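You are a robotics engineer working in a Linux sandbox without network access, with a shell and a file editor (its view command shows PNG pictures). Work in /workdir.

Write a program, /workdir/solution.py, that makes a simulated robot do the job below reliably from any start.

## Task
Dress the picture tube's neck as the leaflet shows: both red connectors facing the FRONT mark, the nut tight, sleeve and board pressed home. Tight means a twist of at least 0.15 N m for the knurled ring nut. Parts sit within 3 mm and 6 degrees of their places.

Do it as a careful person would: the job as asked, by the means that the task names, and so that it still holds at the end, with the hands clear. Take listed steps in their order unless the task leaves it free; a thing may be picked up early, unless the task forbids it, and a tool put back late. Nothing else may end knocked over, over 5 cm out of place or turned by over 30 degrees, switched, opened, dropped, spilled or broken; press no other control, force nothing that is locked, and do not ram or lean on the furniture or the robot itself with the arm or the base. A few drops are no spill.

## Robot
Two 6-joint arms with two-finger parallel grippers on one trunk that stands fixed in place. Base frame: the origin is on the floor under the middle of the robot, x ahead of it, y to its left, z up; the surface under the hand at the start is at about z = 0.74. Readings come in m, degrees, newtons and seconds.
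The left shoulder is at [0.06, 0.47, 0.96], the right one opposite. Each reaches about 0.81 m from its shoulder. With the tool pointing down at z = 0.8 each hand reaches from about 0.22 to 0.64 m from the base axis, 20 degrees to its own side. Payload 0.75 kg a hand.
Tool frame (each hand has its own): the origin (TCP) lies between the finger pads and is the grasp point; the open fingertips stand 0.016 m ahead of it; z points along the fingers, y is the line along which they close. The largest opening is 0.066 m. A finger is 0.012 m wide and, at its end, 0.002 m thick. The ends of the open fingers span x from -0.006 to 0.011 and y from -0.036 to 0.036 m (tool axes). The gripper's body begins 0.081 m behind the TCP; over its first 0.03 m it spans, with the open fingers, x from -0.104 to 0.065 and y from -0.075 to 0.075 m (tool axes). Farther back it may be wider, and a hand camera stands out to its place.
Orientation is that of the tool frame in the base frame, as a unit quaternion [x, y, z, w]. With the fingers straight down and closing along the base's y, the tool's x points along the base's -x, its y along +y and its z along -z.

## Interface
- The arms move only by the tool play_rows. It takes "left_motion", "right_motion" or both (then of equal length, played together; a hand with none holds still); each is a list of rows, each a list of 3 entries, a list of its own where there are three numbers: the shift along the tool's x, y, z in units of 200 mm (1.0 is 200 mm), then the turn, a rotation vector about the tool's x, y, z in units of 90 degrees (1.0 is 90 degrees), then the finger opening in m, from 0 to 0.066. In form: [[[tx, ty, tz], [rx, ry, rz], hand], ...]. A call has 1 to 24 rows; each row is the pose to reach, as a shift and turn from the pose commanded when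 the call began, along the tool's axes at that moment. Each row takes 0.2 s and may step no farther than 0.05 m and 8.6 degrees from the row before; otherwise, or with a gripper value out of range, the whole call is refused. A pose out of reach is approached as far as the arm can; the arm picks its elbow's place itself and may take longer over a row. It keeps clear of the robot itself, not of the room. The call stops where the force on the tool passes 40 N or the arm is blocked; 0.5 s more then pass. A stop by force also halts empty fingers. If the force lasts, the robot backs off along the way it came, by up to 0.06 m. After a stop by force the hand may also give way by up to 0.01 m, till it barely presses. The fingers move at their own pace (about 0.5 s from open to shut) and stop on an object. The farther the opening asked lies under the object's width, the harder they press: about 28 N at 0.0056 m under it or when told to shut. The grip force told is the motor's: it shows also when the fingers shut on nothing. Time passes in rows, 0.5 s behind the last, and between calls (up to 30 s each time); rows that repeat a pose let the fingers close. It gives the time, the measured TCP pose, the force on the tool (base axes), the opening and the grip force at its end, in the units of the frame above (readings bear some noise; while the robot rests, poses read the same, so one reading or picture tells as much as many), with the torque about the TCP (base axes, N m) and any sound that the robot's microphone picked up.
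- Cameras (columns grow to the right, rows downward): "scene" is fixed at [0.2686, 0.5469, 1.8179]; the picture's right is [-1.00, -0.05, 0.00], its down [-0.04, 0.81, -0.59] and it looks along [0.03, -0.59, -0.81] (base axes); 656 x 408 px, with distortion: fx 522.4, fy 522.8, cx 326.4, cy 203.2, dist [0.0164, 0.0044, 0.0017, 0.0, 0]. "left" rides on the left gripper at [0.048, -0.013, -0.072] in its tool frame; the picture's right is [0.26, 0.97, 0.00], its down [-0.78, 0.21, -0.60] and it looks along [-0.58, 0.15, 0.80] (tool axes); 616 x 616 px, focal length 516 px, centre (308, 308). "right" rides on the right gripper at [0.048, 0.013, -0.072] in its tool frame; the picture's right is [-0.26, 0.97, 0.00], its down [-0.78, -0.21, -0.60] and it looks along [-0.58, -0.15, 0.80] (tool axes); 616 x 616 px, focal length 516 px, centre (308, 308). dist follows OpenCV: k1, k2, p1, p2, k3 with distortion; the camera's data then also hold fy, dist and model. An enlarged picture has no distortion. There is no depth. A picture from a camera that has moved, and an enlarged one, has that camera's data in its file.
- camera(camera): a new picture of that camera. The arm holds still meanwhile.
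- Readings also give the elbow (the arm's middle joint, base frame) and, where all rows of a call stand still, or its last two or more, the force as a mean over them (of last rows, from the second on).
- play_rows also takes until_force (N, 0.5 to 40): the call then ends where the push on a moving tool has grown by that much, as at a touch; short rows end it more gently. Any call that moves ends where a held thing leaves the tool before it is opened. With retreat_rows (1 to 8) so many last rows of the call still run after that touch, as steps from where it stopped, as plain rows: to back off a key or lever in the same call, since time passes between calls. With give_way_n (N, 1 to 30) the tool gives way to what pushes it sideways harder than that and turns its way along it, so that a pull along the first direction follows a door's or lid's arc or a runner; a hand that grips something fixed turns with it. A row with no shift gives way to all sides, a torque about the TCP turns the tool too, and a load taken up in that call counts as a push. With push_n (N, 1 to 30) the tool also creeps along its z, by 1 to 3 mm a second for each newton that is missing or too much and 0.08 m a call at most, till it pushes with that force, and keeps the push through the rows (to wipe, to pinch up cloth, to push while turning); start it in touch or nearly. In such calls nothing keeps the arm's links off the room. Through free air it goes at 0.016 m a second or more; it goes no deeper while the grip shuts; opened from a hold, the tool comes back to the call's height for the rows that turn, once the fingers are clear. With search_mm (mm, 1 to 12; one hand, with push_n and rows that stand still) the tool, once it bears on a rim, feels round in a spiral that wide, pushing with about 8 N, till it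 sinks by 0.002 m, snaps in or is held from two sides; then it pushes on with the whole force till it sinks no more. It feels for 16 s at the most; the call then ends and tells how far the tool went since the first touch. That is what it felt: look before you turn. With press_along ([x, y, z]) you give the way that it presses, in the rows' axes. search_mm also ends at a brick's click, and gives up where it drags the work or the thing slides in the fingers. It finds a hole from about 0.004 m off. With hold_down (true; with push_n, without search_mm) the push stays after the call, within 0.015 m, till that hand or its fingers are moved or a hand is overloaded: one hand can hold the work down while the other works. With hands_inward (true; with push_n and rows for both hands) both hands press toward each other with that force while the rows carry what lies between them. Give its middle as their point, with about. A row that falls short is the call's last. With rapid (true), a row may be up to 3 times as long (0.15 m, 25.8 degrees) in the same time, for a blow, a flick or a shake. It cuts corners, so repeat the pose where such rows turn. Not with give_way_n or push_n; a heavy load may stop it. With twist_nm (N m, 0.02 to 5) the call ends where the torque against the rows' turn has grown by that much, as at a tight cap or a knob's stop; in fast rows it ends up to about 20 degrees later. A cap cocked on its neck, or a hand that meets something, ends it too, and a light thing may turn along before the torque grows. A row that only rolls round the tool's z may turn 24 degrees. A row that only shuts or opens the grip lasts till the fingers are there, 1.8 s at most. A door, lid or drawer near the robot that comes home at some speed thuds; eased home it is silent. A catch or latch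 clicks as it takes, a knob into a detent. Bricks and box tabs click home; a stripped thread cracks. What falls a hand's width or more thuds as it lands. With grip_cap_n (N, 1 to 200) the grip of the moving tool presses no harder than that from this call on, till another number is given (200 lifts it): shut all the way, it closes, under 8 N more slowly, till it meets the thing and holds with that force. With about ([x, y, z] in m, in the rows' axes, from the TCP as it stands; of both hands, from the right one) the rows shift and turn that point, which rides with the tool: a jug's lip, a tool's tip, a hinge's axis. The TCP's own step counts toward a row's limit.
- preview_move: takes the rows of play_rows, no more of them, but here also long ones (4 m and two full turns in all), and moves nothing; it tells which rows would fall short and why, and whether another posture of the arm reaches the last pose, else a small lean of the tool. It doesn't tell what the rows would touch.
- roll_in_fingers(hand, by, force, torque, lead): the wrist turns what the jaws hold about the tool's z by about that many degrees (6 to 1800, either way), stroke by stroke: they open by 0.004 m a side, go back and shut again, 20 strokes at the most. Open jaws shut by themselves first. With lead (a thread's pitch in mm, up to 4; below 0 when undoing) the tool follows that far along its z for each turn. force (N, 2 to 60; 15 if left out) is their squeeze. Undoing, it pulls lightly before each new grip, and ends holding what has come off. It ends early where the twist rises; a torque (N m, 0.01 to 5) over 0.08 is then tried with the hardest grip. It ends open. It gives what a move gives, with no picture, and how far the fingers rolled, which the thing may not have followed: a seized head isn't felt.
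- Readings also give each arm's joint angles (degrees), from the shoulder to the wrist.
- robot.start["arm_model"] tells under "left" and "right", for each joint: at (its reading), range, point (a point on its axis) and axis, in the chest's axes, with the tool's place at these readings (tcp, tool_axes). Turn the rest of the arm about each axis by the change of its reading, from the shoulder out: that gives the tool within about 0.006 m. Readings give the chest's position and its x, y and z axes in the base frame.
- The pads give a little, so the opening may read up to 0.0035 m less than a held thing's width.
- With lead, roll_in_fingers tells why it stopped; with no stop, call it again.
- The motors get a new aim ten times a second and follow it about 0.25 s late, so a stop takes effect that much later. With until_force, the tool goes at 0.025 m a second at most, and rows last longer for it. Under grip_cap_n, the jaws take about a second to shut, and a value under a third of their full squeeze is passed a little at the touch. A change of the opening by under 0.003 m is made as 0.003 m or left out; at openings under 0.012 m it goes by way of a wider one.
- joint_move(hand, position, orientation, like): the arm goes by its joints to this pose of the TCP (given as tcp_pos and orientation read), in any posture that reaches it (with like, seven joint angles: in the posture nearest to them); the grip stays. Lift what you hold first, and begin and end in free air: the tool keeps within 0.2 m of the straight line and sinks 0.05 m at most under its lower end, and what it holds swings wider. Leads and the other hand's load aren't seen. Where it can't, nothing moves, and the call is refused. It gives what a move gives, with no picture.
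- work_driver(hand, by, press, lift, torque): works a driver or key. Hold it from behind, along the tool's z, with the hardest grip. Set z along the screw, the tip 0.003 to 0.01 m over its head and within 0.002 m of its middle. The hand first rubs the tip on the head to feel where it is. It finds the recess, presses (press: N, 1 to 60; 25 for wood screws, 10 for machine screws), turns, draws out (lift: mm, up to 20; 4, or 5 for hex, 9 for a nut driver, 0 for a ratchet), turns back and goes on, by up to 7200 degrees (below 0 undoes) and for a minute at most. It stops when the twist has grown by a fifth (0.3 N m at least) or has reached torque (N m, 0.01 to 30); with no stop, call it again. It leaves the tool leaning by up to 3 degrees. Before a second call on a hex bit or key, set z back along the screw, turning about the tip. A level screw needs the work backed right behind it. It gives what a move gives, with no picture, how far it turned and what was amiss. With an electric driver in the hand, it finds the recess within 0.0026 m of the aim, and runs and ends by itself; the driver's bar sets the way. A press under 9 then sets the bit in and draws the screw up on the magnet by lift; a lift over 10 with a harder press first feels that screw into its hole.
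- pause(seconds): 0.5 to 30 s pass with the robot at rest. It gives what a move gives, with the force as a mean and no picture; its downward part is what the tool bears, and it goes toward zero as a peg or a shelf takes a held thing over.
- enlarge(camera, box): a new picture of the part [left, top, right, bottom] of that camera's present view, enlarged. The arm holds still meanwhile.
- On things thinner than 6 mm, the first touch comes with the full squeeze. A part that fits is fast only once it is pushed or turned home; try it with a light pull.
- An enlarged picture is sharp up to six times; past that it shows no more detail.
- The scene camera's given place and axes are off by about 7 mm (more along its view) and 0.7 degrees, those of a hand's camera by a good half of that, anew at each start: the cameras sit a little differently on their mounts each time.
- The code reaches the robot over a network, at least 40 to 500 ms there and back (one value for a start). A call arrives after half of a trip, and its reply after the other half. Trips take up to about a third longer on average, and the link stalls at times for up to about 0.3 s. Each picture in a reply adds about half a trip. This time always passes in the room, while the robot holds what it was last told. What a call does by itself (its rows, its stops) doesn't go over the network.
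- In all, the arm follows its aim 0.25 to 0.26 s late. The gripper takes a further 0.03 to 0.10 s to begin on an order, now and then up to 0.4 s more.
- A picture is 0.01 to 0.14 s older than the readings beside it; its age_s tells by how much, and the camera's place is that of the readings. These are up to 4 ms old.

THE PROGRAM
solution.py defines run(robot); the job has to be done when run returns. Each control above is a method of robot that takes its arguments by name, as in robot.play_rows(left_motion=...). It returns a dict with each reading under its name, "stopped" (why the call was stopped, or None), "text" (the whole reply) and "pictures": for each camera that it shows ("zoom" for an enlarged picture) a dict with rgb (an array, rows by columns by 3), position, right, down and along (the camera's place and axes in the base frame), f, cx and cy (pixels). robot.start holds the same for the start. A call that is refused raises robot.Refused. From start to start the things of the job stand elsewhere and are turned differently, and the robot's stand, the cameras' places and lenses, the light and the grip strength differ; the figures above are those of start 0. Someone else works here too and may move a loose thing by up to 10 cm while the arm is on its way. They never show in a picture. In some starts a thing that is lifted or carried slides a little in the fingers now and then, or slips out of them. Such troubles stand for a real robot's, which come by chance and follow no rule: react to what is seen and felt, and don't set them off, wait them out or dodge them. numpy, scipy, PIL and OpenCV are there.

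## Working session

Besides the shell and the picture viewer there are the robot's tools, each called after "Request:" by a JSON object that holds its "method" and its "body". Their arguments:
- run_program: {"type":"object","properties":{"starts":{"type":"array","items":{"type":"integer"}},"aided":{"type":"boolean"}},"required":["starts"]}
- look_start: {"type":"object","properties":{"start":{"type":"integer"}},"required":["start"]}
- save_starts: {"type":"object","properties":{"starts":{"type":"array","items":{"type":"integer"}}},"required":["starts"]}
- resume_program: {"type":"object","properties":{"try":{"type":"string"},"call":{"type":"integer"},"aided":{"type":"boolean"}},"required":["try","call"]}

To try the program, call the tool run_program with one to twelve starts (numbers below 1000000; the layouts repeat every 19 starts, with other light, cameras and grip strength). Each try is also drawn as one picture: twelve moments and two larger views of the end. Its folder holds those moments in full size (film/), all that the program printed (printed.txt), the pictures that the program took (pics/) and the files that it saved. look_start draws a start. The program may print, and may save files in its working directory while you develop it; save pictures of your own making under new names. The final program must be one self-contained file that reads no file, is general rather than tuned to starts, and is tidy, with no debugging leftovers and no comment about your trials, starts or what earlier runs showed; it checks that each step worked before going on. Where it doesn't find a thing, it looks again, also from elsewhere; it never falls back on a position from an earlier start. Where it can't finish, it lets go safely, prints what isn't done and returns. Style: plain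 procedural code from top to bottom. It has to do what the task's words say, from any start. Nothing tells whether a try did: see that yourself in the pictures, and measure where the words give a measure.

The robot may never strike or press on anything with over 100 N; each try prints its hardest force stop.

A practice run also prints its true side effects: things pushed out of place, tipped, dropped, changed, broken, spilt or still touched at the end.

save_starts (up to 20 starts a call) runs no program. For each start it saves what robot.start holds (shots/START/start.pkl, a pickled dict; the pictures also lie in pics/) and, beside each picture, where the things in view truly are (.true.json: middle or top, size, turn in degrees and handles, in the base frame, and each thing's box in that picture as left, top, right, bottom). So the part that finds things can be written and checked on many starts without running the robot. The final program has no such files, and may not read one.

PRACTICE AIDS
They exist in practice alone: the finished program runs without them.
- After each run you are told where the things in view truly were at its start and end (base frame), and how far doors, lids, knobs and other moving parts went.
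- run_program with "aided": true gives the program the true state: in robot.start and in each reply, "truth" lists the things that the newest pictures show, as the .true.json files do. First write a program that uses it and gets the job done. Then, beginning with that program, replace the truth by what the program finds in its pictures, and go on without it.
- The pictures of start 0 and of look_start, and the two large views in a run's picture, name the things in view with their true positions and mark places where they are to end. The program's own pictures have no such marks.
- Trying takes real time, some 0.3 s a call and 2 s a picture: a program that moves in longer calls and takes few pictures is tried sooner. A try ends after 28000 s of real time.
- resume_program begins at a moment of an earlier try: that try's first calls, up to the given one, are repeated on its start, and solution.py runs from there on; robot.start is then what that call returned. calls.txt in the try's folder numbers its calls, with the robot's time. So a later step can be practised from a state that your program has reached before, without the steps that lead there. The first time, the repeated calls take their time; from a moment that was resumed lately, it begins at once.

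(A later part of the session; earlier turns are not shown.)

View /workdir/pics/a.png

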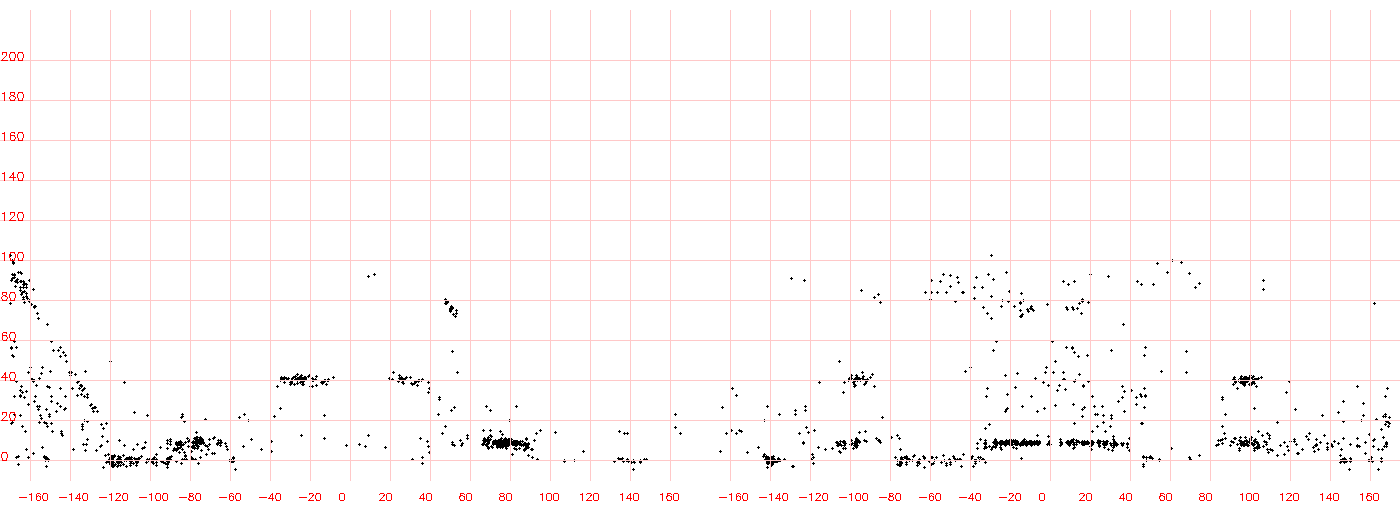

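```bash
cd /workdir; ls; ls src dev; wc -l src/*.py; cat src/a_kin.py src/b_move.py
```

```text
dev
pics
runs
shots
solution.py
src
start0
dev:
L.py
__pycache__
common.py
core0.py
e1.py
e2.py
explib.py
kin.py
meas.py
mot0.py
sfm.py
t1.py
t10.py
t2.py
t3.py
t4.py
t5.py
t6.py
t7.py
t8.py
t9.py
u1.py
u2.py
u3.py
u4.py
u5.py
u6.py
u7.py
u8.py

src:
a_kin.py
b_move.py
c_cal.py
d_see.py
e_plan.py
f_find.py
  120 src/a_kin.py
  110 src/b_move.py
  102 src/c_cal.py
  165 src/d_see.py
  169 src/e_plan.py
   62 src/f_find.py
  728 total
import itertools

import cv2
import numpy as np
from scipy.linalg import block_diag
from scipy.spatial.transform import Rotation

UP = np.array([0.0, 0.0, 1.0])
HANDS = ("right", "left")
WIDE_OPEN = 0.066
REACH = 0.597

ARMS = {}
WORLD = {}


# ---------------------------------------------------------------- geometry and the arm's kinematics

def turn(vector):
    return Rotation.from_rotvec(vector).as_matrix()


def turn_of(matrix):
    return Rotation.from_matrix(matrix).as_rotvec()


def rz(angle):
    c, s = np.cos(angle), np.sin(angle)
    return np.array([[c, -s, 0], [s, c, 0], [0, 0, 1.0]])


def ry(angle):
    c, s = np.cos(angle), np.sin(angle)
    return np.array([[c, 0, s], [0, 1.0, 0], [-s, 0, c]])


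def wrap(angle):
    return (angle + np.pi) % (2 * np.pi) - np.pi


def norm(vector):
    return np.linalg.norm(vector, axis=-1)


def nearest_turn(matrix):
    u, _, v = np.linalg.svd(matrix)
    return u @ v


def pointing(heading, lean):
    """Tool axes with the fingers down, the camera facing the heading and the fingertips leaning that way."""
    return rz(heading) @ ry(np.pi - lean)


def make_arm(start, hand):
    model, picture = start["arm_model"][hand], start["pictures"][hand]
    points = np.array(model["point"])
    side = 1.0 if hand == "right" else -1.0
    gaze = np.array([[-0.2560 * side, -0.7755, -0.5771], [0.9667, -0.2055 * side, -0.1527 * side], [0, -0.5969, 0.8023]])
    return dict(name=hand, side=side, shoulder=points[1] + np.round(start["chest position"], 3),
                upper=norm(points[3] - points[1]), fore=norm(points[5] - points[3]), hand=norm(model["tcp"] - points[5]),
                eye=np.array([0.0483, 0.01285 * side, -0.072]), gaze=nearest_turn(gaze), focal=picture["f"],
                size=picture["rgb"].shape[0], error=np.zeros(15), drift=np.zeros(3), grip=WIDE_OPEN)


def forward(arm, q):
    """TCP, tool axes, and each joint's axis and pivot."""
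    waist = rz(q[0])
    upper = waist @ ry(q[1])
    fore = upper @ ry(q[2])
    rolled = fore @ rz(q[3])
    tool = rolled @ ry(q[4]) @ rz(q[5])
    elbow = arm["shoulder"] + arm["upper"] * upper[:, 2]
    wrist = elbow + arm["fore"] * fore[:, 2]
    axes = np.array([UP, waist[:, 1], waist[:, 1], fore[:, 2], rolled[:, 1], tool[:, 2]])
    pivots = np.array([arm["shoulder"], arm["shoulder"], elbow, wrist, wrist, wrist])
    return wrist + arm["hand"] * tool[:, 2], tool, axes, pivots


def inverse(arm, p, R):
    w = p - arm["hand"] * R[:, 2] - arm["shoulder"]
    a, b = arm["upper"], arm["fore"]
    waist = np.arctan2(w[1], w[0])
    elbow = np.arccos(min(1.0, (w @ w - a * a - b * b) / (2 * a * b)))
    shoulder = np.arctan2(np.hypot(w[0], w[1]), w[2]) - np.arctan2(b * np.sin(elbow), a + b * np.cos(elbow))
    M = (rz(waist) @ ry(shoulder + elbow)).T @ R
    return np.array([waist, shoulder, elbow, np.arctan2(M[1, 2], M[0, 2]),
                     np.arccos(np.clip(M[2, 2], -1, 1)), np.arctan2(M[2, 1], -M[2, 0])])


def as_true(arm, p, R):
    """Where the tool is when it reads (p, R). arm["error"]: joint offsets, camera shift, camera turn, base shift."""
    p, R = forward(arm, inverse(arm, p, R) + arm["error"][:6])[:2]
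    return p + arm["error"][12:], R


def as_read(arm, p, R):
    return forward(arm, inverse(arm, p - arm["error"][12:], R) - arm["error"][:6])[:2]


def camera_pose(arm, q):
    """The hand camera's place and axes at the read joint angles, and how they depend on arm["error"]."""
    error = arm["error"]
    p, R, axes, pivots = forward(arm, q + error[:6])
    eye = p + R @ (arm["eye"] + error[6:9])
    slope = np.zeros((6, 15))
    slope[:3, :6], slope[3:, :6] = np.cross(axes, eye - pivots).T, axes.T
    slope[:3, 6:9], slope[3:, 9:12], slope[:3, 12:] = R, R, np.eye(3)
    return eye + error[12:], R @ turn(error[9:12]) @ arm["gaze"], slope


def within_reach(arm, p, R):
    """R, leant as little as it takes for the wrist to reach."""
    for _ in range(80):
        w = p - arm["hand"] * R[:, 2] - arm["shoulder"] - arm["error"][12:]
        if norm(w) <= REACH + 0.004:
            break
        axis = np.cross(R[:, 2], w)
        R = turn(axis / norm(axis) * 0.015) @ R
    return R


# ---------------------------------------------------------------- moving and taking pictures

def note(reply):
    for hand, arm in ARMS.items():
        if hand + "_tcp_pos" in reply:
            arm["read"] = np.array(reply[hand + "_tcp_pos"]), Rotation.from_quat(reply[hand + "_orientation"]).as_matrix()
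            arm["opening"] = reply[hand + "_opening"]
            arm["force"] = np.array(reply[hand + "_ft_force"])
    return reply


def where(arm):
    return as_true(arm, arm["read"][0] + arm["drift"], arm["read"][1])


def play(arm, poses, **options):
    """Command the tool through poses (as read), in rows short enough to be accepted."""
    path, (p, R) = [], arm["aim"]
    for goal_p, goal_R in poses:
        w = turn_of(goal_R @ R.T)
        n = int(max(1, np.ceil(norm(w) / 0.145), np.ceil(norm(goal_p - p) / 0.048)))
        path += [(p + (goal_p - p) * k / n, turn(w * k / n) @ R) for k in range(1, n + 1)]
        p, R = goal_p, goal_R
    for first in range(0, len(path), 24):
        (p0, R0), part = arm["aim"], path[first:first + 24]
        rows = [[(R0.T @ (p - p0) / 0.2).tolist(), (turn_of(R0.T @ R) / (np.pi / 2)).tolist(), float(arm["grip"])]
                for p, R in part]
        reply = note(WORLD["robot"].play_rows(**{arm["name"] + "_motion": rows}, **options))
        arm["aim"] = arm["read"] if reply["stopped"] else part[-1]
        if reply["stopped"]:
            break
    return reply


def line(arm, a, b, step):
    """Poses along the straight line from a to b, turning the way that keeps the wrist off its stop."""
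    qa, qb = (inverse(arm, p, within_reach(arm, p, R)) for p, R in (a, b))
    yaw = (qb[0] - qa[0]) - (qb[5] - qa[5])
    w = turn_of(rz(-yaw) @ b[1] @ a[1].T)
    n = int(max(1, np.ceil(norm(b[0] - a[0]) / step), np.ceil((abs(yaw) + norm(w)) / 0.12)))
    return [(a[0] + (b[0] - a[0]) * k / n, rz(yaw * k / n) @ turn(w * k / n) @ a[1]) for k in range(1, n + 1)]


def move(arm, *goals, step=0.035, rest=1, **options):
    """Go through the true poses in straight lines."""
    poses, last = [], as_true(arm, *arm["aim"])
    for goal in goals:
        poses += [as_read(arm, p, within_reach(arm, p, R)) for p, R in line(arm, last, goal, step)]
        last = goal
    return play(arm, poses + poses[-1:] * rest, **options)


def picture_of(arm, reply):
    picture = next(iter(reply["pictures"].values()))
    R = nearest_turn(np.stack([picture["right"], picture["down"], picture["along"]], 1)) @ arm["gaze"].T
    joints = inverse(arm, np.array(picture["position"]) - R @ arm["eye"], R)
    eye, axes, _ = camera_pose(arm, joints)
    arm["drift"] = forward(arm, joints)[0] - arm["read"][0]
    return dict(arm=arm, joints=joints, eye=eye, axes=axes, rgb=np.asarray(picture["rgb"]), f=picture["f"],
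                centre=np.array([picture["cx"], picture["cy"]]), tool=as_true(arm, *forward(arm, joints)[:2]))


def photograph(arm):
    return picture_of(arm, WORLD["robot"].camera(camera=arm["name"]))


def close_up(arm, point, radius):
    """An enlarged picture of what lies within the radius of the point."""
    eye, axes, _ = camera_pose(arm, inverse(arm, *arm["read"]))
    seen, middle = (point - eye) @ axes, arm["size"] // 2
    half = int(np.clip(radius / max(seen[2], 0.02) * arm["focal"], middle / 6 + 1, middle))
    u, v = (int(c) for c in np.clip(seen[:2] / max(seen[2], 0.02) * arm["focal"] + middle, half, 2 * middle - half))
    return picture_of(arm, WORLD["robot"].enlarge(camera=arm["name"], box=[u - half, v - half, u + half, v + half]))


def project(picture, points):
    seen = (points - picture["eye"]) @ picture["axes"]
    return seen[..., :2] / np.maximum(seen[..., 2:], 1e-3) * picture["f"] + picture["centre"]


def survey_pose(arm, x, inward, z, heading, lean):
    p = np.array([x, arm["shoulder"][1] + arm["side"] * inward, z])
    return p, pointing(np.radians(heading) * arm["side"], np.radians(lean))


PARKED = (0.28, -0.02, 1.10, 0, 0)
SURVEY = [(0.28, 0.00, 1.13, 15, -15), (0.28, 0.01, 1.15, 75, -15), (0.32, -0.08, 1.16, 85, -20), (0.45, 0.04, 1.16, 110, -20),
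          (0.40, 0.01, 1.15, 65, -10), (0.31, 0.18, 1.13, 80, -20), (0.27, 0.22, 1.06, 35, 20), (0.23, 0.19, 1.14, 10, -15),
          (0.22, 0.35, 1.15, 10, -5), (0.27, 0.38, 1.06, -20, 15), (0.35, 0.21, 1.16, -55, -25)]


def survey(arm):
    pictures = []
    for pose in SURVEY:
        move(arm, survey_pose(arm, *pose), rest=2)
        pictures.append(photograph(arm))
    move(arm, survey_pose(arm, *PARKED))
    return pictures


def begin(robot):
    WORLD.clear()
    WORLD["robot"] = robot
    for hand in HANDS:
        ARMS[hand] = make_arm(robot.start, hand)
    note(robot.start)
    for arm in ARMS.values():
        arm["aim"] = arm["read"]
```

```bash
cd /workdir; cat src/c_cal.py src/d_see.py
```

```text
# ---------------------------------------------------------------- calibrating both arms from their own pictures

def landmarks(pictures):
    """Rows of (picture, landmark, u, v) for the marks that three or more pictures share."""
    sift, matcher, parent = cv2.SIFT_create(1500, contrastThreshold=0.015, enable_precise_upscale=True), cv2.BFMatcher(), {}

    def root(key):
        while parent.setdefault(key, key) != key:
            key = parent[key]
        return key

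    for picture in pictures:
        if "spots" not in picture:
            spots, looks = sift.detectAndCompute(cv2.cvtColor(picture["rgb"], cv2.COLOR_RGB2GRAY), None)
            picture["spots"] = (np.array([s.pt for s in spots]).reshape(-1, 2) + 0.5 - picture["centre"]) / picture["f"]
            picture["looks"] = np.sqrt(looks / looks.sum(1, keepdims=True)) if len(spots) > 15 else None
            picture["matches"] = {}
    for (i, a), (j, b) in itertools.combinations(enumerate(pictures), 2):
        if j not in a["matches"]:
            a["matches"][j] = []
            if a["looks"] is None or b["looks"] is None:
                continue
            pairs = np.array([(m.queryIdx, m.trainIdx) for m, n in matcher.knnMatch(a["looks"], b["looks"], k=2)
                              if m.distance < 0.75 * n.distance], int).reshape(-1, 2)
            pairs = pairs[norm(a["spots"][pairs[:, 0]] - b["spots"][pairs[:, 1]]) > 2 / a["f"]]
            if len(pairs) >= 14:
                agree = cv2.findEssentialMat(a["spots"][pairs[:, 0]], b["spots"][pairs[:, 1]], np.eye(3), cv2.RANSAC, 0.999, 1 / a["f"])[1]
                if agree is not None and agree.sum() >= 13:
                    a["matches"][j] = pairs[agree.ravel() > 0].tolist()
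        for m, n in a["matches"][j]:
            parent[root((i, m))] = root((j, n))
    groups = {}
    for key in list(parent):
        groups.setdefault(root(key), []).append(key)
    shared = [g for g in groups.values() if len(g) >= 3 and len({i for i, _ in g}) == len(g)]
    return np.array([(i, k, *pictures[i]["spots"][m]) for k, g in enumerate(shared) for i, m in g]).reshape(-1, 4)


def summed(index, values, count):
    total = np.zeros((count,) + values.shape[1:])
    np.add.at(total, index, values)
    return total


def calibrate(pictures):
    """Bundle adjustment of each arm's errors. Returns the landmarks' places."""
    rows, n, focal = landmarks(pictures), len(pictures), pictures[0]["f"]
    if len(rows) < 150:
        raise RuntimeError("the cameras see too little to calibrate the arms")
    spread = np.r_[np.radians([0.5, 0.5, 0.5, 4, 4, 4]), [0.004] * 3, np.radians([0.4] * 3), [0.004] * 3]
    prior = np.r_[spread, spread, np.tile([0.0002] * 3 + [np.radians(0.03)] * 3, n)] ** -2
    x = np.r_[ARMS[HANDS[0]]["error"], ARMS[HANDS[1]]["error"], np.zeros(6 * n)]

    def cameras():
        chain = np.c_[np.zeros((6 * n, 30)), np.eye(6 * n)]
        for k, hand in enumerate(HANDS):
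            ARMS[hand]["error"] = x[15 * k:15 * k + 15].copy()
        for i, picture in enumerate(pictures):
            k, own = HANDS.index(picture["arm"]["name"]), x[30 + 6 * i:36 + 6 * i]
            eye, axes, chain[6 * i:6 * i + 6, 15 * k:15 * k + 15] = camera_pose(picture["arm"], picture["joints"])
            picture["eye"], picture["axes"] = eye + own[:3], turn(own[3:]) @ axes
        return np.array([p["eye"] for p in pictures]), np.array([p["axes"] for p in pictures]), chain

    eyes, axes, chain = cameras()
    for gate, scale in ((90, 15), (30, 5), (10, 2), (3, 0.6), (1.2, 0.3)):
        view, mark, uv = rows[:, 0].astype(int), rows[:, 1].astype(int), rows[:, 2:]
        rays = np.einsum("nij,nj->ni", axes[view], np.c_[uv, np.ones(len(uv))])
        across = np.eye(3) - np.einsum("ni,nj->nij", rays, rays) / norm(rays)[:, None, None] ** 2
        A = summed(mark, across, mark[-1] + 1)
        points = np.linalg.solve(A + 1e-9 * np.eye(3), summed(mark, across @ eyes[view][..., None], len(A)))[..., 0]
        seen = np.einsum("ni,nij->nj", points[mark] - eyes[view], axes[view])
        good = (np.linalg.eigvalsh(A)[:, 0] > 0.01) & (np.abs(points[:, 2] - 0.85) < 0.25)
        good = good[mark] & (seen[:, 2] > 0.03) & (norm(seen[:, :2] / seen[:, 2:] - uv) * focal < gate)
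        good &= np.bincount(mark, good)[mark] >= 3
        kept, mark = np.unique(mark[good], return_inverse=True)
        view, uv, points = view[good], uv[good], points[kept]
        if len(points) < 30:
            raise RuntimeError("the pictures do not agree well enough to calibrate the arms")
        for _ in range(6):
            d = points[mark] - eyes[view]
            seen = np.einsum("ni,nij->nj", d, axes[view])
            miss = (seen[:, :2] / seen[:, 2:] - uv) * focal
            weight = (scale ** 2 + norm(miss) ** 2) ** -0.5
            lens = np.concatenate([np.broadcast_to(np.eye(2), (len(d), 2, 2)), -(seen[:, :2] / seen[:, 2:])[..., None]], 2)
            by_point = lens @ axes[view].transpose(0, 2, 1) * (focal * weight / seen[:, 2])[:, None, None]
            J = np.concatenate([-by_point, np.cross(by_point, d[:, None]), by_point, (miss * weight[:, None])[..., None]], 2)
            H = J.transpose(0, 2, 1) @ J
            of_view, of_point = summed(view, H, n), summed(mark, H, len(points))
            mixed = np.zeros((n, 6, len(points), 3))
            mixed[view, :, mark] = H[:, :6, 6:9]
            mixed = mixed.reshape(6 * n, len(points), 3)
            loose = np.linalg.inv(of_point[:, 6:9, 6:9] + 1e-3 * np.eye(3))
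            spent = np.einsum("api,pij->apj", mixed, loose).reshape(6 * n, -1)
            reduced = block_diag(*of_view[:, :6, :6]) - spent @ mixed.reshape(6 * n, -1).T
            pull = of_view[:, :6, 9].ravel() - spent @ of_point[:, 6:9, 9].ravel()
            step = -np.linalg.solve(chain.T @ reduced @ chain + np.diag(prior), chain.T @ pull + prior * x)
            points -= np.einsum("pij,pj->pi", loose, of_point[:, 6:9, 9] + np.einsum("api,a->pi", mixed, chain @ step))
            x += step
            eyes, axes, chain = cameras()
    return points


# ---------------------------------------------------------------- the parts, and finding them in pictures
# Each part's frame lies in the middle of its underside, x toward its front. Model sizes are in mm.

def circle(colour, radius, z, inward=False, centre=(0, 0), count=72, side=0):
    """A face's round edge: points, directions off the face and along the edge. side 1 or -1: its near or far half only."""
    a = np.arange(count) * 2 * np.pi / count
    out = np.c_[np.cos(a), np.sin(a), 0 * a]
    return dict(colour=colour, at=(out * radius + [*centre, z]) / 1000, off=-out if inward else out, along=np.cross(UP, out), side=side)


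def outline(colour, corners, z, angle=0, count=12):
    """A face's straight edges through corners listed counter-clockwise."""
    corners = np.c_[corners, np.full(len(corners), z)] @ rz(np.radians(angle)).T / 1000
    share = np.linspace(0.15, 0.85, count)[:, None]
    along = np.repeat(np.diff(corners, axis=0), count, 0)
    along /= norm(along)[:, None]
    return dict(colour=colour, at=np.concatenate([a + share * (b - a) for a, b in zip(corners, corners[1:])]),
                off=np.cross(along, UP), along=along, side=0)


def box(x0, x1, y):
    return [(x0, -y), (x1, -y), (x1, y), (x0, y), (x0, -y)]


def patch(x0, x1, y, z, angles=(0,)):
    grid = np.array([(x, w, z) for x in np.linspace(x0, x1, 3) for w in np.linspace(-y, y, 9)]) / 1000
    return np.concatenate([grid @ rz(np.radians(a)).T for a in angles])


def magnet_ring(colour):
    return dict(height=0.004, face=0.004, radius=0.031, rests=0.018, width=0.044, pinch=0.002, bite=0.004, turns=AROUND_FRONT,
                bands=[(colour, 16.5, 20.5, 0.3, 1), (colour, 0, 12, 0.6, 0), (colour, 26, 32, 0.6, 0.1)],
                front=(colour, patch(24.5, 29.5, 2.5, 4, (-25, 25))),
                edges=[circle(colour, 21.9, 4), circle(colour, 15.1, 4, True)]
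                + [outline(colour, box(23, 31, 3.2)[:4], 4, a, 5) for a in (-25, 25)])


AROUND_FRONT = [0, 10, -10, 20, -20, 180, 170, -170, 160, -160]
PARTS = {
    "yoke": dict(height=0.047, face=0.047, radius=0.031, rests=0, width=0.044, pinch=0.041, bite=0.008, turns=AROUND_FRONT,
                 bands=[("white", 13.5, 20.5, 0.4, 1), ("white", 0, 9, 1.3, 0), ("white", 26, 32, 0.6, 0), ("red", 22, 32, -0.04, 0.06)],
                 front=("red", patch(23.5, 26.5, 11.5, 46)),
                 edges=[circle("white", 21.9, 47), circle("white", 11.6, 47, True), outline("red", box(20.3, 27.3, 12.5)[:4], 46)]),
    "sleeve": dict(height=0.032, face=0.010, radius=0.021, rests=0, width=0.0286, pinch=0.022, bite=0.009, turns=[0],
                   bands=[("black", 0, 19, 0.5, 1), ("black", 25, 32, 0.7, 0), ("mat", 25, 34, -0.1, 0.5)],
                   edges=[circle("black", 20.5, 0, side=1), circle("black", 20.5, 10, side=-1), circle("black", 13.5, 32, side=-1),
                          circle("rim", 11.4, 32, True)]),
    "orange ring": magnet_ring("orange"),
    "blue ring": magnet_ring("blue"),
    "green ring": magnet_ring("green"),
    "nut": dict(height=0.011, face=0.011, radius=0.021, rests=0, width=0.041, pinch=0.007, bite=0.004, turns=[0],
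                bands=[("white", 16, 19.5, 0.3, 1), ("white", 0, 12, 0.7, 0), ("white", 25, 31, 0.5, 0)],
                edges=[circle("white", 20.5, 11), circle("white", 14.8, 11, True)]),
    "board": dict(height=0.028, face=0.028, radius=0.038, rests=0, width=0.026, pinch=0.0245, bite=0.004, turns=[0, 180],
                  bands=[("white", 0, 12, 0.4, 1), ("white", 19, 25, 0.6, 0), ("red", 16, 28, 0, 0.07), ("green", 16, 30, -0.04, 0.12)],
                  front=("red", patch(18, 22, 11, 21)),
                  edges=[outline("white", box(-15.5, 11.5, 13), 28), outline("red", box(16.7, 23.2, 12), 21)]
                  + [circle("white", 3, 13, centre=(x, y), count=16) for x in (-21, 21) for y in (-24, 24)]),
}
TUBE = dict(face=0, bands=[("white", 0, 6, 0.4, 1), ("white", 9, 15, 0.6, 0)], front=("red", patch(74, 84, 32, -195)),
            edges=[circle("white", 6.6, 0, count=48), outline("red", box(71, 87, 35), -195, count=16)])
HUES = {"orange": (0.64, 0.28, 0.08), "blue": (0.11, 0.26, 0.63), "green": (0.17, 0.63, 0.20), "red": (0.76, 0.12, 0.12),
        "mat": (0.24, 0.41, 0.35)}


def ramp(value, low, high):
    return np.clip((value - low) / (high - low), 0, 1)


def likeness(rgb, colour):
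    """How well pixels fit a named colour, from 0 to 1."""
    red, green, blue = rgb[..., 0], rgb[..., 1], rgb[..., 2]
    most, least = np.maximum(np.maximum(red, green), blue), np.minimum(np.minimum(red, green), blue)
    if colour == "white":
        return ramp(least, 80, 110) * ramp(least / (most + 1), 0.62, 0.72)
    if colour in ("black", "rim"):
        return ramp(most, 70, 50) * ramp(most - least, 20, 12)
    shares = rgb / (red + green + blue + 1)[..., None]
    return ramp(norm(shares - np.float32(HUES[colour])), *((0.10, 0.06) if colour == "mat" else (0.20, 0.12))) * ramp(most, 30, 50)


def colours_at(picture, points):
    """The picture's colours at a grid of points, and which of them it shows at all."""
    uv = np.clip(project(picture, points) - 0.5, -9, 9999).astype(np.float32)
    inside = (uv >= 0).all(-1) & (uv <= np.array(picture["rgb"].shape[1::-1]) - 1).all(-1)
    return cv2.remap(picture["rgb"].astype(np.float32), uv[..., 0], uv[..., 1], cv2.INTER_LINEAR), inside


def search(model, pictures, pose, span, cell):
    """Slide the model's pattern over the plane of its face around the pose. Returns the best pose and its votes."""
    p, R = pose
    xs, ys = (np.arange(-s - 0.035, s + 0.035, cell) for s in np.broadcast_to(span, 2))
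    grid = p + np.stack(np.broadcast_arrays(xs[:, None], ys, model["face"]), -1) @ R.T
    steps = np.arange(-round(0.035 / cell), round(0.035 / cell) + 1) * cell * 1000
    radii, votes = np.hypot(steps[:, None], steps), 0
    for picture in pictures:
        (rgb, inside), score = colours_at(picture, grid), 1
        shown = {band[0]: likeness(rgb, band[0]) for band in model["bands"]}
        for colour, inner, outer, bad, good in model["bands"]:
            kernel = ((radii >= inner) & (radii <= outer)).astype(np.float32)
            share = np.where(inside, shown[colour], 0.3 * (good < bad)).astype(np.float32)
            score = score * ramp(cv2.filter2D(share, -1, kernel / kernel.sum()), bad, good)
        votes = votes + score
    margin = len(steps) // 2
    votes = votes[margin:-margin, margin:-margin]
    i, j = np.unravel_index(votes.argmax(), votes.shape)
    p = p + R @ [xs[i + margin], ys[j + margin], 0]
    if "front" in model:
        colour, points = model["front"]
        turns = np.array([R @ rz(a) for a in np.radians(np.arange(0, 360, 2))])
        grid = p + points @ turns.transpose(0, 2, 1)
        R = turns[sum(likeness(colours_at(picture, grid)[0], colour).mean(1) ** 2 for picture in pictures).argmax()]
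    return (p, R), votes[i, j]


def edge_planes(edge, picture, p, R, reach):
    """Look across a model edge for the real one. Returns its model points and the planes of sight they should lie in."""
    at, off, along = p + edge["at"] @ R.T, edge["off"] @ R.T, edge["along"] @ R.T
    sight = at - picture["eye"]
    step = max(0.7 * norm(sight).mean() / picture["f"], reach / 25)
    n = int(reach / step) + 6
    points = at[:, None] + off[:, None] * (np.arange(-n, n + 1) * step)[:, None]
    samples = [colours_at(picture, points + along[:, None] * step * k) for k in (-2, -1, 0, 1, 2)]
    rgb = np.mean([s[0] for s in samples], 0)
    use = samples[2][1].all(1) & (edge["side"] * np.sum(off * sight, 1) <= 0)
    face = rgb[use, n - 1 - min(int(0.0009 / step), n - 1)]
    face = face[likeness(face, edge["colour"]) > 0.5]
    if len(face) < 4:
        return np.zeros((0, 3)), np.zeros((0, 3)), np.zeros(0)
    rgb, face = np.sqrt(rgb + 2), np.sqrt(np.median(face, 0) + 2)
    means = cv2.blur(rgb, (3, 1))
    inner, outer = means[:, 1:-5], means[:, 5:-1]
    contrast = norm(inner - outer)
    if edge["colour"] != "black":
        contrast *= np.sum(inner - outer, -1) > 0 if edge["colour"] in ("white", "rim") else 1
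    score = np.minimum(contrast, 4) * np.exp(-(norm(means[:, :-6] - face) / 2.5) ** 2) + 0.05 * contrast
    best, rows = score.argmax(1), np.arange(len(at))
    window = np.clip(best[:, None] + np.arange(-3, 4), 0, contrast.shape[1] - 1)
    slope = norm(np.diff(rgb[:, 2:-2], axis=1))
    slope = (slope[:, 1:] + slope[:, :-1])[rows[:, None], window] ** 2
    shift = ((slope * window).sum(1) / (slope.sum(1) + 1e-9) + 3 - n) * step
    use &= score[rows, best] > (0.7 if edge["colour"] == "rim" else 1.3)
    normal = np.cross(sight + off * shift[:, None], along)
    normal /= norm(normal)[:, None]
    return (at - p)[use], normal[use], np.sum(normal * sight, 1)[use]


def fit(model, pictures, pose, lift=0.003, tilt=0.001):
    """Fit the model's edges to the pictures; lift and tilt say how far height and lean may stray from the pose.
    Returns the pose and the share of edge points that agree with it."""
    p, R = pose
    prior = np.array([0.02, 0.02, lift, tilt, tilt, 0.5 if "front" in model else 0.001]) ** -2
    for reach in (0.004, 0.003, 0.002, 0.0012, 0.0008):
        found = [edge_planes(edge, picture, p, R, reach) for edge in model["edges"] for picture in pictures]
        lever, normal, miss = (np.concatenate(column) for column in zip(*found))
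        J, x = np.c_[normal, np.cross(lever, normal)], np.zeros(6)
        strayed = np.r_[p - pose[0], turn_of(R @ pose[1].T)]
        for scale in reach * np.array([0.6, 0.4, 0.3, 0.2, 0.15, 0.15]):
            weight = (1 + ((miss + J @ x) / scale) ** 2) ** -2 / (2 * scale) ** 2
            x = -np.linalg.solve(J.T @ (J * weight[:, None]) + np.diag(prior), J.T @ (weight * miss) + prior * strayed)
        p, R = p + x[:3], turn(x[3:]) @ R
    expected = len(pictures) * sum(len(edge["at"]) / (1 + abs(edge["side"])) for edge in model["edges"])
    return (p, R), np.sum(np.abs(miss + J @ x) < 0.0003) / expected
```

```bash
cd /workdir; cat src/e_plan.py src/f_find.py dev/L.py; cat dev/u8.py
```

```text
# ---------------------------------------------------------------- choosing grips that are in reach and clear of things

TRAVEL = 0.295
HEADINGS = np.radians(np.arange(0, 360, 10))
LEANS = np.radians([0, 7, 14, 21, 28, 35, -10, -20])
LOW_LIMITS, HIGH_LIMITS = np.radians([-120, -60, 0, -75, 28, -160]), np.radians([120, 68, 135, 75, 120, 160])


def gripper_points(opening):
    """Points on the fingers, the camera, the gripper's body and the wrist, in the tool frame."""
    points = [(x * (1 + 1.5 * s), side * (opening / 2 + y * (0.003 + 0.03 * s)), 0.016 - 0.097 * s)
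              for s in (0, 0.15, 0.3, 0.5, 0.75) for x in (-0.006, 0.011) for y in (0, 1) for side in (-1, 1)]
    points += [(x, y, -0.081) for x in np.linspace(-0.104, 0.065, 7) for y in np.linspace(-0.075, 0.075, 6)]
    points += [(x, y, -0.115) for x in (-0.104, 0.075) for y in (-0.075, -0.025, 0.025, 0.075)]
    points += [(x, y, -0.06) for x in (0.035, 0.065) for y in (-0.03, 0, 0.03)]
    points += [(0.04 * np.cos(a), 0.04 * np.sin(a), z) for z in (-0.15, -0.19) for a in np.arange(6) * np.pi / 3]
    return np.array(points)


def obstacles(but=None, neck=True):
    """Each obstacle is what lies under a rounded rectangle: its middle, axes, half sizes and corner radius."""
    (cap, axes), table = WORLD["tube"], WORLD["table"]
    foot = np.r_[cap[:2], table]
    things = [(np.array([-0.3, 0, 0.835]), np.eye(3), 0.485, 1.0, 0), (foot + 0.010 * UP, axes, 0.090, 0.108, 0),
              (foot + 0.042 * UP, axes, 0.042, 0.107, 0), (foot + 0.085 * UP, axes, 0.040, 0.060, 0.028)]
    if neck:
        things += [(cap, axes, 0, 0, 0.025), (cap - 0.04 * UP, axes, 0, 0, 0.032)]
    things += WORLD["leaflet"]
    for name, (p, _) in WORLD["loose"].items():
        if name != but:
            things.append((p + PARTS[name]["height"] * UP, np.eye(3), 0, 0, PARTS[name]["radius"]))
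    for name, p in WORLD["pegs"].items():
        if but not in WORLD["loose"] or norm(p - WORLD["loose"][but][0]) > 0.03:
            things.append((p + 0.006 * UP, np.eye(3), 0, 0, 0.016))
    return [np.array(column) for column in zip(*things)]


def clearance(points, things):
    middle, axes, half_x, half_y, radius = things
    local = (points - middle[:, None]) @ axes
    beside = np.hypot(np.maximum(np.abs(local[..., 0]) - half_x[:, None], 0), np.maximum(np.abs(local[..., 1]) - half_y[:, None], 0))
    return np.hypot(np.maximum(beside - radius[:, None], 0), np.maximum(local[..., 2], 0)).min()


def stretch(arm, p, R):
    return norm(p - arm["hand"] * R[:, 2] - arm["shoulder"] - arm["error"][12:])


def reachable(arm, p, R):
    if stretch(arm, p, R) > REACH:
        return False
    q = inverse(arm, p, R)
    return bool((q > LOW_LIMITS).all() and (q < HIGH_LIMITS).all() and norm((p - arm["hand"] * R[:, 2] - arm["shoulder"])[:2]) > 0.12)


def overhead(arm, p, R):
    """The pose at travelling height over p, drawn in toward the shoulder as far as its reach needs."""
    top = np.r_[p[:2], max(p[2], WORLD["table"] + TRAVEL)]
    inward = np.r_[(arm["shoulder"] - top + arm["hand"] * R[:, 2])[:2], 0]
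    while stretch(arm, top, R) > REACH - 0.004 and norm(top - p) < 0.5:
        top = top + inward / norm(inward) * 0.004
    return top, R


def grip_pose(name, place, heading, lean):
    """The tool's pose that pinches a part which stands at that place."""
    R = pointing(heading, lean)
    return place + PARTS[name]["pinch"] * UP - (0.016 - PARTS[name]["bite"]) * R[:, 2], R


def way_in(arm, p, R):
    """From travelling height to a grip: overhead, the pose to look from, and just above the part."""
    look = p - 0.06 * R[:, 2]
    return [overhead(arm, look, R), (look, R), (p + 0.022 * UP, R)]


def path_cost(arm, name, poses, things):
    """How awkward a path is; infinite where it is out of reach or touches something."""
    if not all(reachable(arm, *pose) for pose in poses):
        return np.inf
    R, hand = poses[0][1], gripper_points(min(WIDE_OPEN, PARTS[name]["width"] + 0.016))
    places = np.concatenate([np.linspace(a[0], b[0], 2 + int(norm(a[0] - b[0]) / 0.03)) for a, b in zip(poses, poses[1:])])
    pivots = forward(arm, inverse(arm, *poses[-1]))[3]
    forearm = np.linspace(pivots[2], pivots[3], 10) + arm["error"][12:]
    gap = min(clearance((places[:, None] + hand @ R.T).reshape(-1, 3), things), clearance(forearm, things) - 0.045)
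    if gap < 0.003:
        return np.inf
    return 20 * ramp(gap, 0.02, 0.003) + 8 * ramp(max(stretch(arm, *pose) for pose in poses[1:]), 0.57, REACH)


def table_costs(arm, name, place, things):
    """The cost of gripping a part at this place, by heading and lean."""
    costs = np.full((len(HEADINGS), len(LEANS)), np.inf)
    for (i, heading), (j, lean) in itertools.product(enumerate(HEADINGS), enumerate(LEANS)):
        pose = grip_pose(name, place, heading, lean)
        if reachable(arm, *pose):
            costs[i, j] = path_cost(arm, name, way_in(arm, *pose) + [pose], things) + np.degrees(abs(lean)) * 0.2
    return costs


def neck_costs(arm, name):
    """The cost of bringing a part down over the neck, by heading and lean."""
    costs, things = np.full((len(HEADINGS), len(LEANS)), np.inf), obstacles(but=name, neck=False)
    for (i, heading), (j, lean) in itertools.product(enumerate(HEADINGS), enumerate(LEANS)):
        path = [grip_pose(name, WORLD["tube"][0] + z * UP, heading, lean) for z in (0.012, 0, SEATS[name])]
        if lean >= 0:
            costs[i, j] = path_cost(arm, name, path, things) + np.degrees(lean) * 0.4
    return costs


def free_spots(name):
    """Bare places on the mat, well apart, where a part can be set down for a new grip."""
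    things, spots = obstacles(but=name), []
    grid = np.array([(x, y, WORLD["table"]) for x in np.arange(0.26, 0.53, 0.02) for y in np.arange(-0.40, 0.41, 0.02)])
    around = grid[:, None] + np.array([(0, 0, 0)] + [rz(a)[:, 0] * 0.045 for a in np.arange(8) * np.pi / 4])
    mat = sum(likeness(colours_at(picture, around)[0], "mat") for picture in WORLD["pictures"]).min(1) > 1
    far = np.max([norm((grid - arm["shoulder"])[:, :2]) for arm in ARMS.values()], 0)
    for spot in grid[mat][np.argsort(far[mat])]:
        if clearance(spot[None], things) > PARTS[name]["radius"] + 0.022 and all(norm(spot - s) > 0.055 for s in spots):
            spots.append(spot)
    return spots[:12]


def plan(name):
    """The next leg of the part's cheapest way onto the neck: arm, the hand's turn against the part, lean, and where
    to set it down (None: onto the neck). A round part's turn is the hand's heading at each end."""
    model, (place, axes), count = PARTS[name], WORLD["loose"][name], len(HEADINGS)
    things, keyed = obstacles(but=name), "front" in model
    turns = [round(t / 10) for t in model["turns"]]

    def by_yaw(costs):
        """[the part's yaw, turn, lean]"""
        if not keyed:
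            return np.broadcast_to(costs.min(0), (count, 1, len(LEANS)))
        return np.stack([np.roll(costs, -t, 0) + 2 * abs(np.sin(HEADINGS[t])) for t in turns], 1)

    yaw, front = (round(np.arctan2(R[1, 0], R[0, 0]) / HEADINGS[1]) % count for R in (axes, WORLD["tube"][1]))
    main = WORLD["main"]
    at_neck, here = neck_costs(main, name), {main["name"]: table_costs(main, name, place, things)}
    ending = by_yaw(at_neck)[front]
    total = by_yaw(here[main["name"]])[yaw] + ending
    best = (total.min(), main["name"], *np.unravel_index(total.argmin(), total.shape), None, front, at_neck)
    if best[0] > (60 if "ring" in name else 40):
        spots = free_spots(name)
        there = {hand: [table_costs(arm, name, spot, things) for spot in spots] for hand, arm in ARMS.items()}
        legs = {hand: np.array([by_yaw(costs) for costs in there[hand]]).reshape(len(spots), count, len(turns), len(LEANS)) for hand in HANDS}
        onward = (legs[main["name"]] + ending).min((2, 3))
        for hand in HANDS:
            arriving = (legs[hand] + onward[..., None, None]).min((0, 1), initial=np.inf)
            onward = np.minimum(onward, (legs[hand] + arriving).min((2, 3)) + 40)
        for hand in HANDS if spots else ():
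            if hand not in here:
                here[hand] = table_costs(ARMS[hand], name, place, things)
            total = by_yaw(here[hand])[yaw] + legs[hand] + onward[..., None, None] + 25
            if total.min() < best[0]:
                spot, spot_yaw, t, l = np.unravel_index(total.argmin(), total.shape)
                best = (total.min(), hand, t, l, spots[spot], spot_yaw, there[hand][spot])
    cost, hand, t, l, spot, end_yaw, end_costs = best
    if not np.isfinite(cost):
        raise RuntimeError(f"no free way to take the {name} to the neck")
    leg = dict(arm=ARMS[hand], lean=LEANS[l], spot=spot, cost=cost)
    if keyed:
        return dict(leg, turn=HEADINGS[turns[t]], end=WORLD["tube"][1] if spot is None else rz(HEADINGS[end_yaw]))
    return dict(leg, turn=HEADINGS[here[hand][:, l].argmin()], end=rz(HEADINGS[end_costs[:, l].argmin()]))


SEATS = {"yoke": -0.124, "sleeve": -0.077, "orange ring": -0.067, "blue ring": -0.063, "green ring": -0.059, "nut": -0.055, "board": -0.013}


# ---------------------------------------------------------------- taking stock

def find_leaflet(points):
    """The leaflet as an obstacle: the plane through the raised landmarks away from the tube."""
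    raised = points[(points[:, 2] > WORLD["table"] + 0.05) & (points[:, 0] > 0.3) & (norm((points - WORLD["tube"][0])[:, :2]) > 0.13)]
    best, random = raised[:0], np.random.default_rng(0)
    for _ in range(300 if len(raised) > 20 else 0):
        a, b, c = raised[random.choice(len(raised), 3, replace=False)]
        normal = np.cross(b - a, c - a)
        best = max(best, raised[np.abs((raised - a) @ normal) < 0.004 * norm(normal)], key=len)
    if len(best) < 20:
        return []
    middle = best.mean(0)
    normal = np.linalg.svd(best - middle, full_matrices=False)[2][2]
    normal *= np.sign(normal[2])
    side = np.cross(UP, normal) / norm(normal[:2])
    slope, across = np.cross(normal, side), (best - middle) @ side
    middle = middle + side * (across.max() + across.min()) / 2 + slope * (WORLD["table"] + 0.133 - middle[2]) / slope[2]
    return [(middle, np.c_[side, slope, normal], max(0.43 - np.ptp(across) / 2, 0.22), 0.158, 0)]


def look_at(arm, point, heading, lean, distance):
    R = pointing(heading, lean)
    return point - distance * R[:, 2], R


def take_stock():
    """Survey the table with both hands, calibrate them, and find the tube, the leaflet and the parts."""
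    for arm in ARMS.values():
        move(arm, survey_pose(arm, *PARKED))
    pictures = WORLD["pictures"] = [picture for arm in ARMS.values() for picture in survey(arm)]
    calibrate(pictures)
    tube, votes = search(TUBE, pictures, (np.array([0.42, 0, 0.944]), np.eye(3)), (0.2, 0.4), 0.002)
    if votes < 1:
        raise RuntimeError("the tube's neck is not in view")
    arm = WORLD["main"] = min(ARMS.values(), key=lambda a: norm(a["shoulder"] - tube[0]))
    bearing = np.arctan2(*(tube[0] - arm["shoulder"])[1::-1])
    close, near = [], []
    for swing, lean, distance in ((-60, 0, 0.07), (-35, 25, 0.06), (0, 30, 0.10), (40, 20, 0.07), (65, -5, 0.09), (0, 0, 0.05), (-30, -12, 0.10)):
        p, R = look_at(arm, tube[0], bearing + np.radians(swing) * arm["side"], np.radians(lean), distance)
        while stretch(arm, p, R) > REACH - 0.01:
            p = p - rz(bearing)[:, 0] * 0.005
        move(arm, overhead(arm, p, R) if "table" in WORLD else (np.r_[p[:2], 1.05], R), (p, R), rest=3)
        near.append(photograph(arm))
        close.append(close_up(arm, tube[0], 0.018))
    pictures += near
    points = calibrate(pictures)
    for picture in close:
        picture["eye"], picture["axes"], _ = camera_pose(arm, picture["joints"])
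    tube = fit(TUBE, pictures, search(TUBE, pictures, tube, 0.02, 0.001)[0])[0]
    cap, agree = fit(dict(edges=TUBE["edges"][:1]), close, tube)
    WORLD.update(tube=(cap[0], tube[1]), table=cap[0][2] - 0.204, loose={}, pegs={}, close=close, agree=agree)
    WORLD["leaflet"] = find_leaflet(points)
    for name, model in PARTS.items():
        pose, votes = search(model, pictures, (np.array([0.45, 0, WORLD["table"] + model["rests"]]), np.eye(3)), (0.28, 0.68), 0.002)
        WORLD["loose"][name] = pose
        WORLD.setdefault("votes", {})[name] = votes
        if model["rests"]:
            WORLD["pegs"][name] = pose[0]
    move(arm, survey_pose(arm, *PARKED))
import glob as _g, pickle, sys, time
for _f in sorted(_g.glob('/workdir/src/[a-y]_*.py')):
    exec(compile(open(_f).read(),_f,'exec'))
np.set_printoptions(precision=4,suppress=True,linewidth=170)
D=np.degrees; Rd=np.radians
def dump(o,fn): pickle.dump(o,open(fn,'wb'))
def load(fn): return pickle.load(open(fn,'rb'))
def hush(): print('\n'*2500)
NAMES={'yoke':'deflection yoke','sleeve':'magnet sleeve','orange ring':'purity ring','blue ring':'four-pole ring','green ring':'six-pole ring','nut':'knurled ring nut','board':'neck board'}
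def yaw(R): return D(np.arctan2(R[1,0],R[0,0]))
def sheet(*a,**k):
    import common; common.sheet(*a,**k)
def draw(model,pic,pose,gamma=0.7,pts=True):
    im=(255*(pic['rgb']/255)**gamma).astype(np.uint8).copy()
    for e in model['edges']:
        for u in project(pic,pose[0]+e['at']@pose[1].T): cv2.circle(im,tuple(int(v) for v in np.clip((u-0.5)*16,-1e6,1e6)),20,(255,0,255),-1,cv2.LINE_AA,4)
    return im
def resid(model,pics,pose):
    out=[]
    for e in model['edges']:
        r=[]
        for p in pics:
            lv,n,m=edge_planes(e,p,*pose,0.0012)
            if not len(m): r.append('  -  '); continue
            i=np.array([np.argmin(norm(e['at']@pose[1].T-l)) for l in lv]); o=np.sum((e['off']@pose[1].T)[i]*n,1)
            r.append('%5.2f(%d)'%(np.median(-m/o)*1000,len(m)))
        out.append(e['colour'][:3]+' '+' '.join(r))
    return out
def save_world(fn='world.pkl'): dump((ARMS,{k:v for k,v in WORLD.items() if k!='robot'}),fn)
def load_world(fn):
    A,W=load(fn); r=WORLD.get('robot'); old={h:dict(a) for h,a in ARMS.items()}
    ARMS.clear(); ARMS.update(A); WORLD.update(W)
    for h in old:
        for k in ('read','aim','opening','force'): ARMS[h][k]=old[h][k]
from L import *
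import glob
ims=[]
for run in sorted(glob.glob('../runs/%s_*'%sys.argv[1])):
    ARMS.clear(); load_world(run+'/world.pkl'); print(run[-7:],WORLD['tube'][0],'%.1f'%yaw(WORLD['tube'][1]),'agree %.2f'%WORLD['agree'],{k[:3]:round(float(v),1) for k,v in WORLD['votes'].items()})
    m=dict(edges=TUBE['edges'][:1]); print(resid(m,WORLD['close'],WORLD['tube']))
    ims+=[draw(m,p,WORLD['tube'],1) for p in WORLD['close']]
    for n in PARTS:
        t0=time.time(); l=plan(n); t=[t for t in WORLD['truth'] if t['name']==NAMES[n]][0]
        print('  ',n,((WORLD['loose'][n][0]-t['centre'])[:2]*1000).round(),l['arm']['name'],'lean %.0f turn %.0f end %.0f cost %.0f'%(D(l['lean']),D(l['turn']),yaw(l['end']),l['cost']),l['spot'],'%.1fs'%(time.time()-t0))
        WORLD['loose'].pop(n)
sheet(ims,'../pics/a.png',7,0.32)
```

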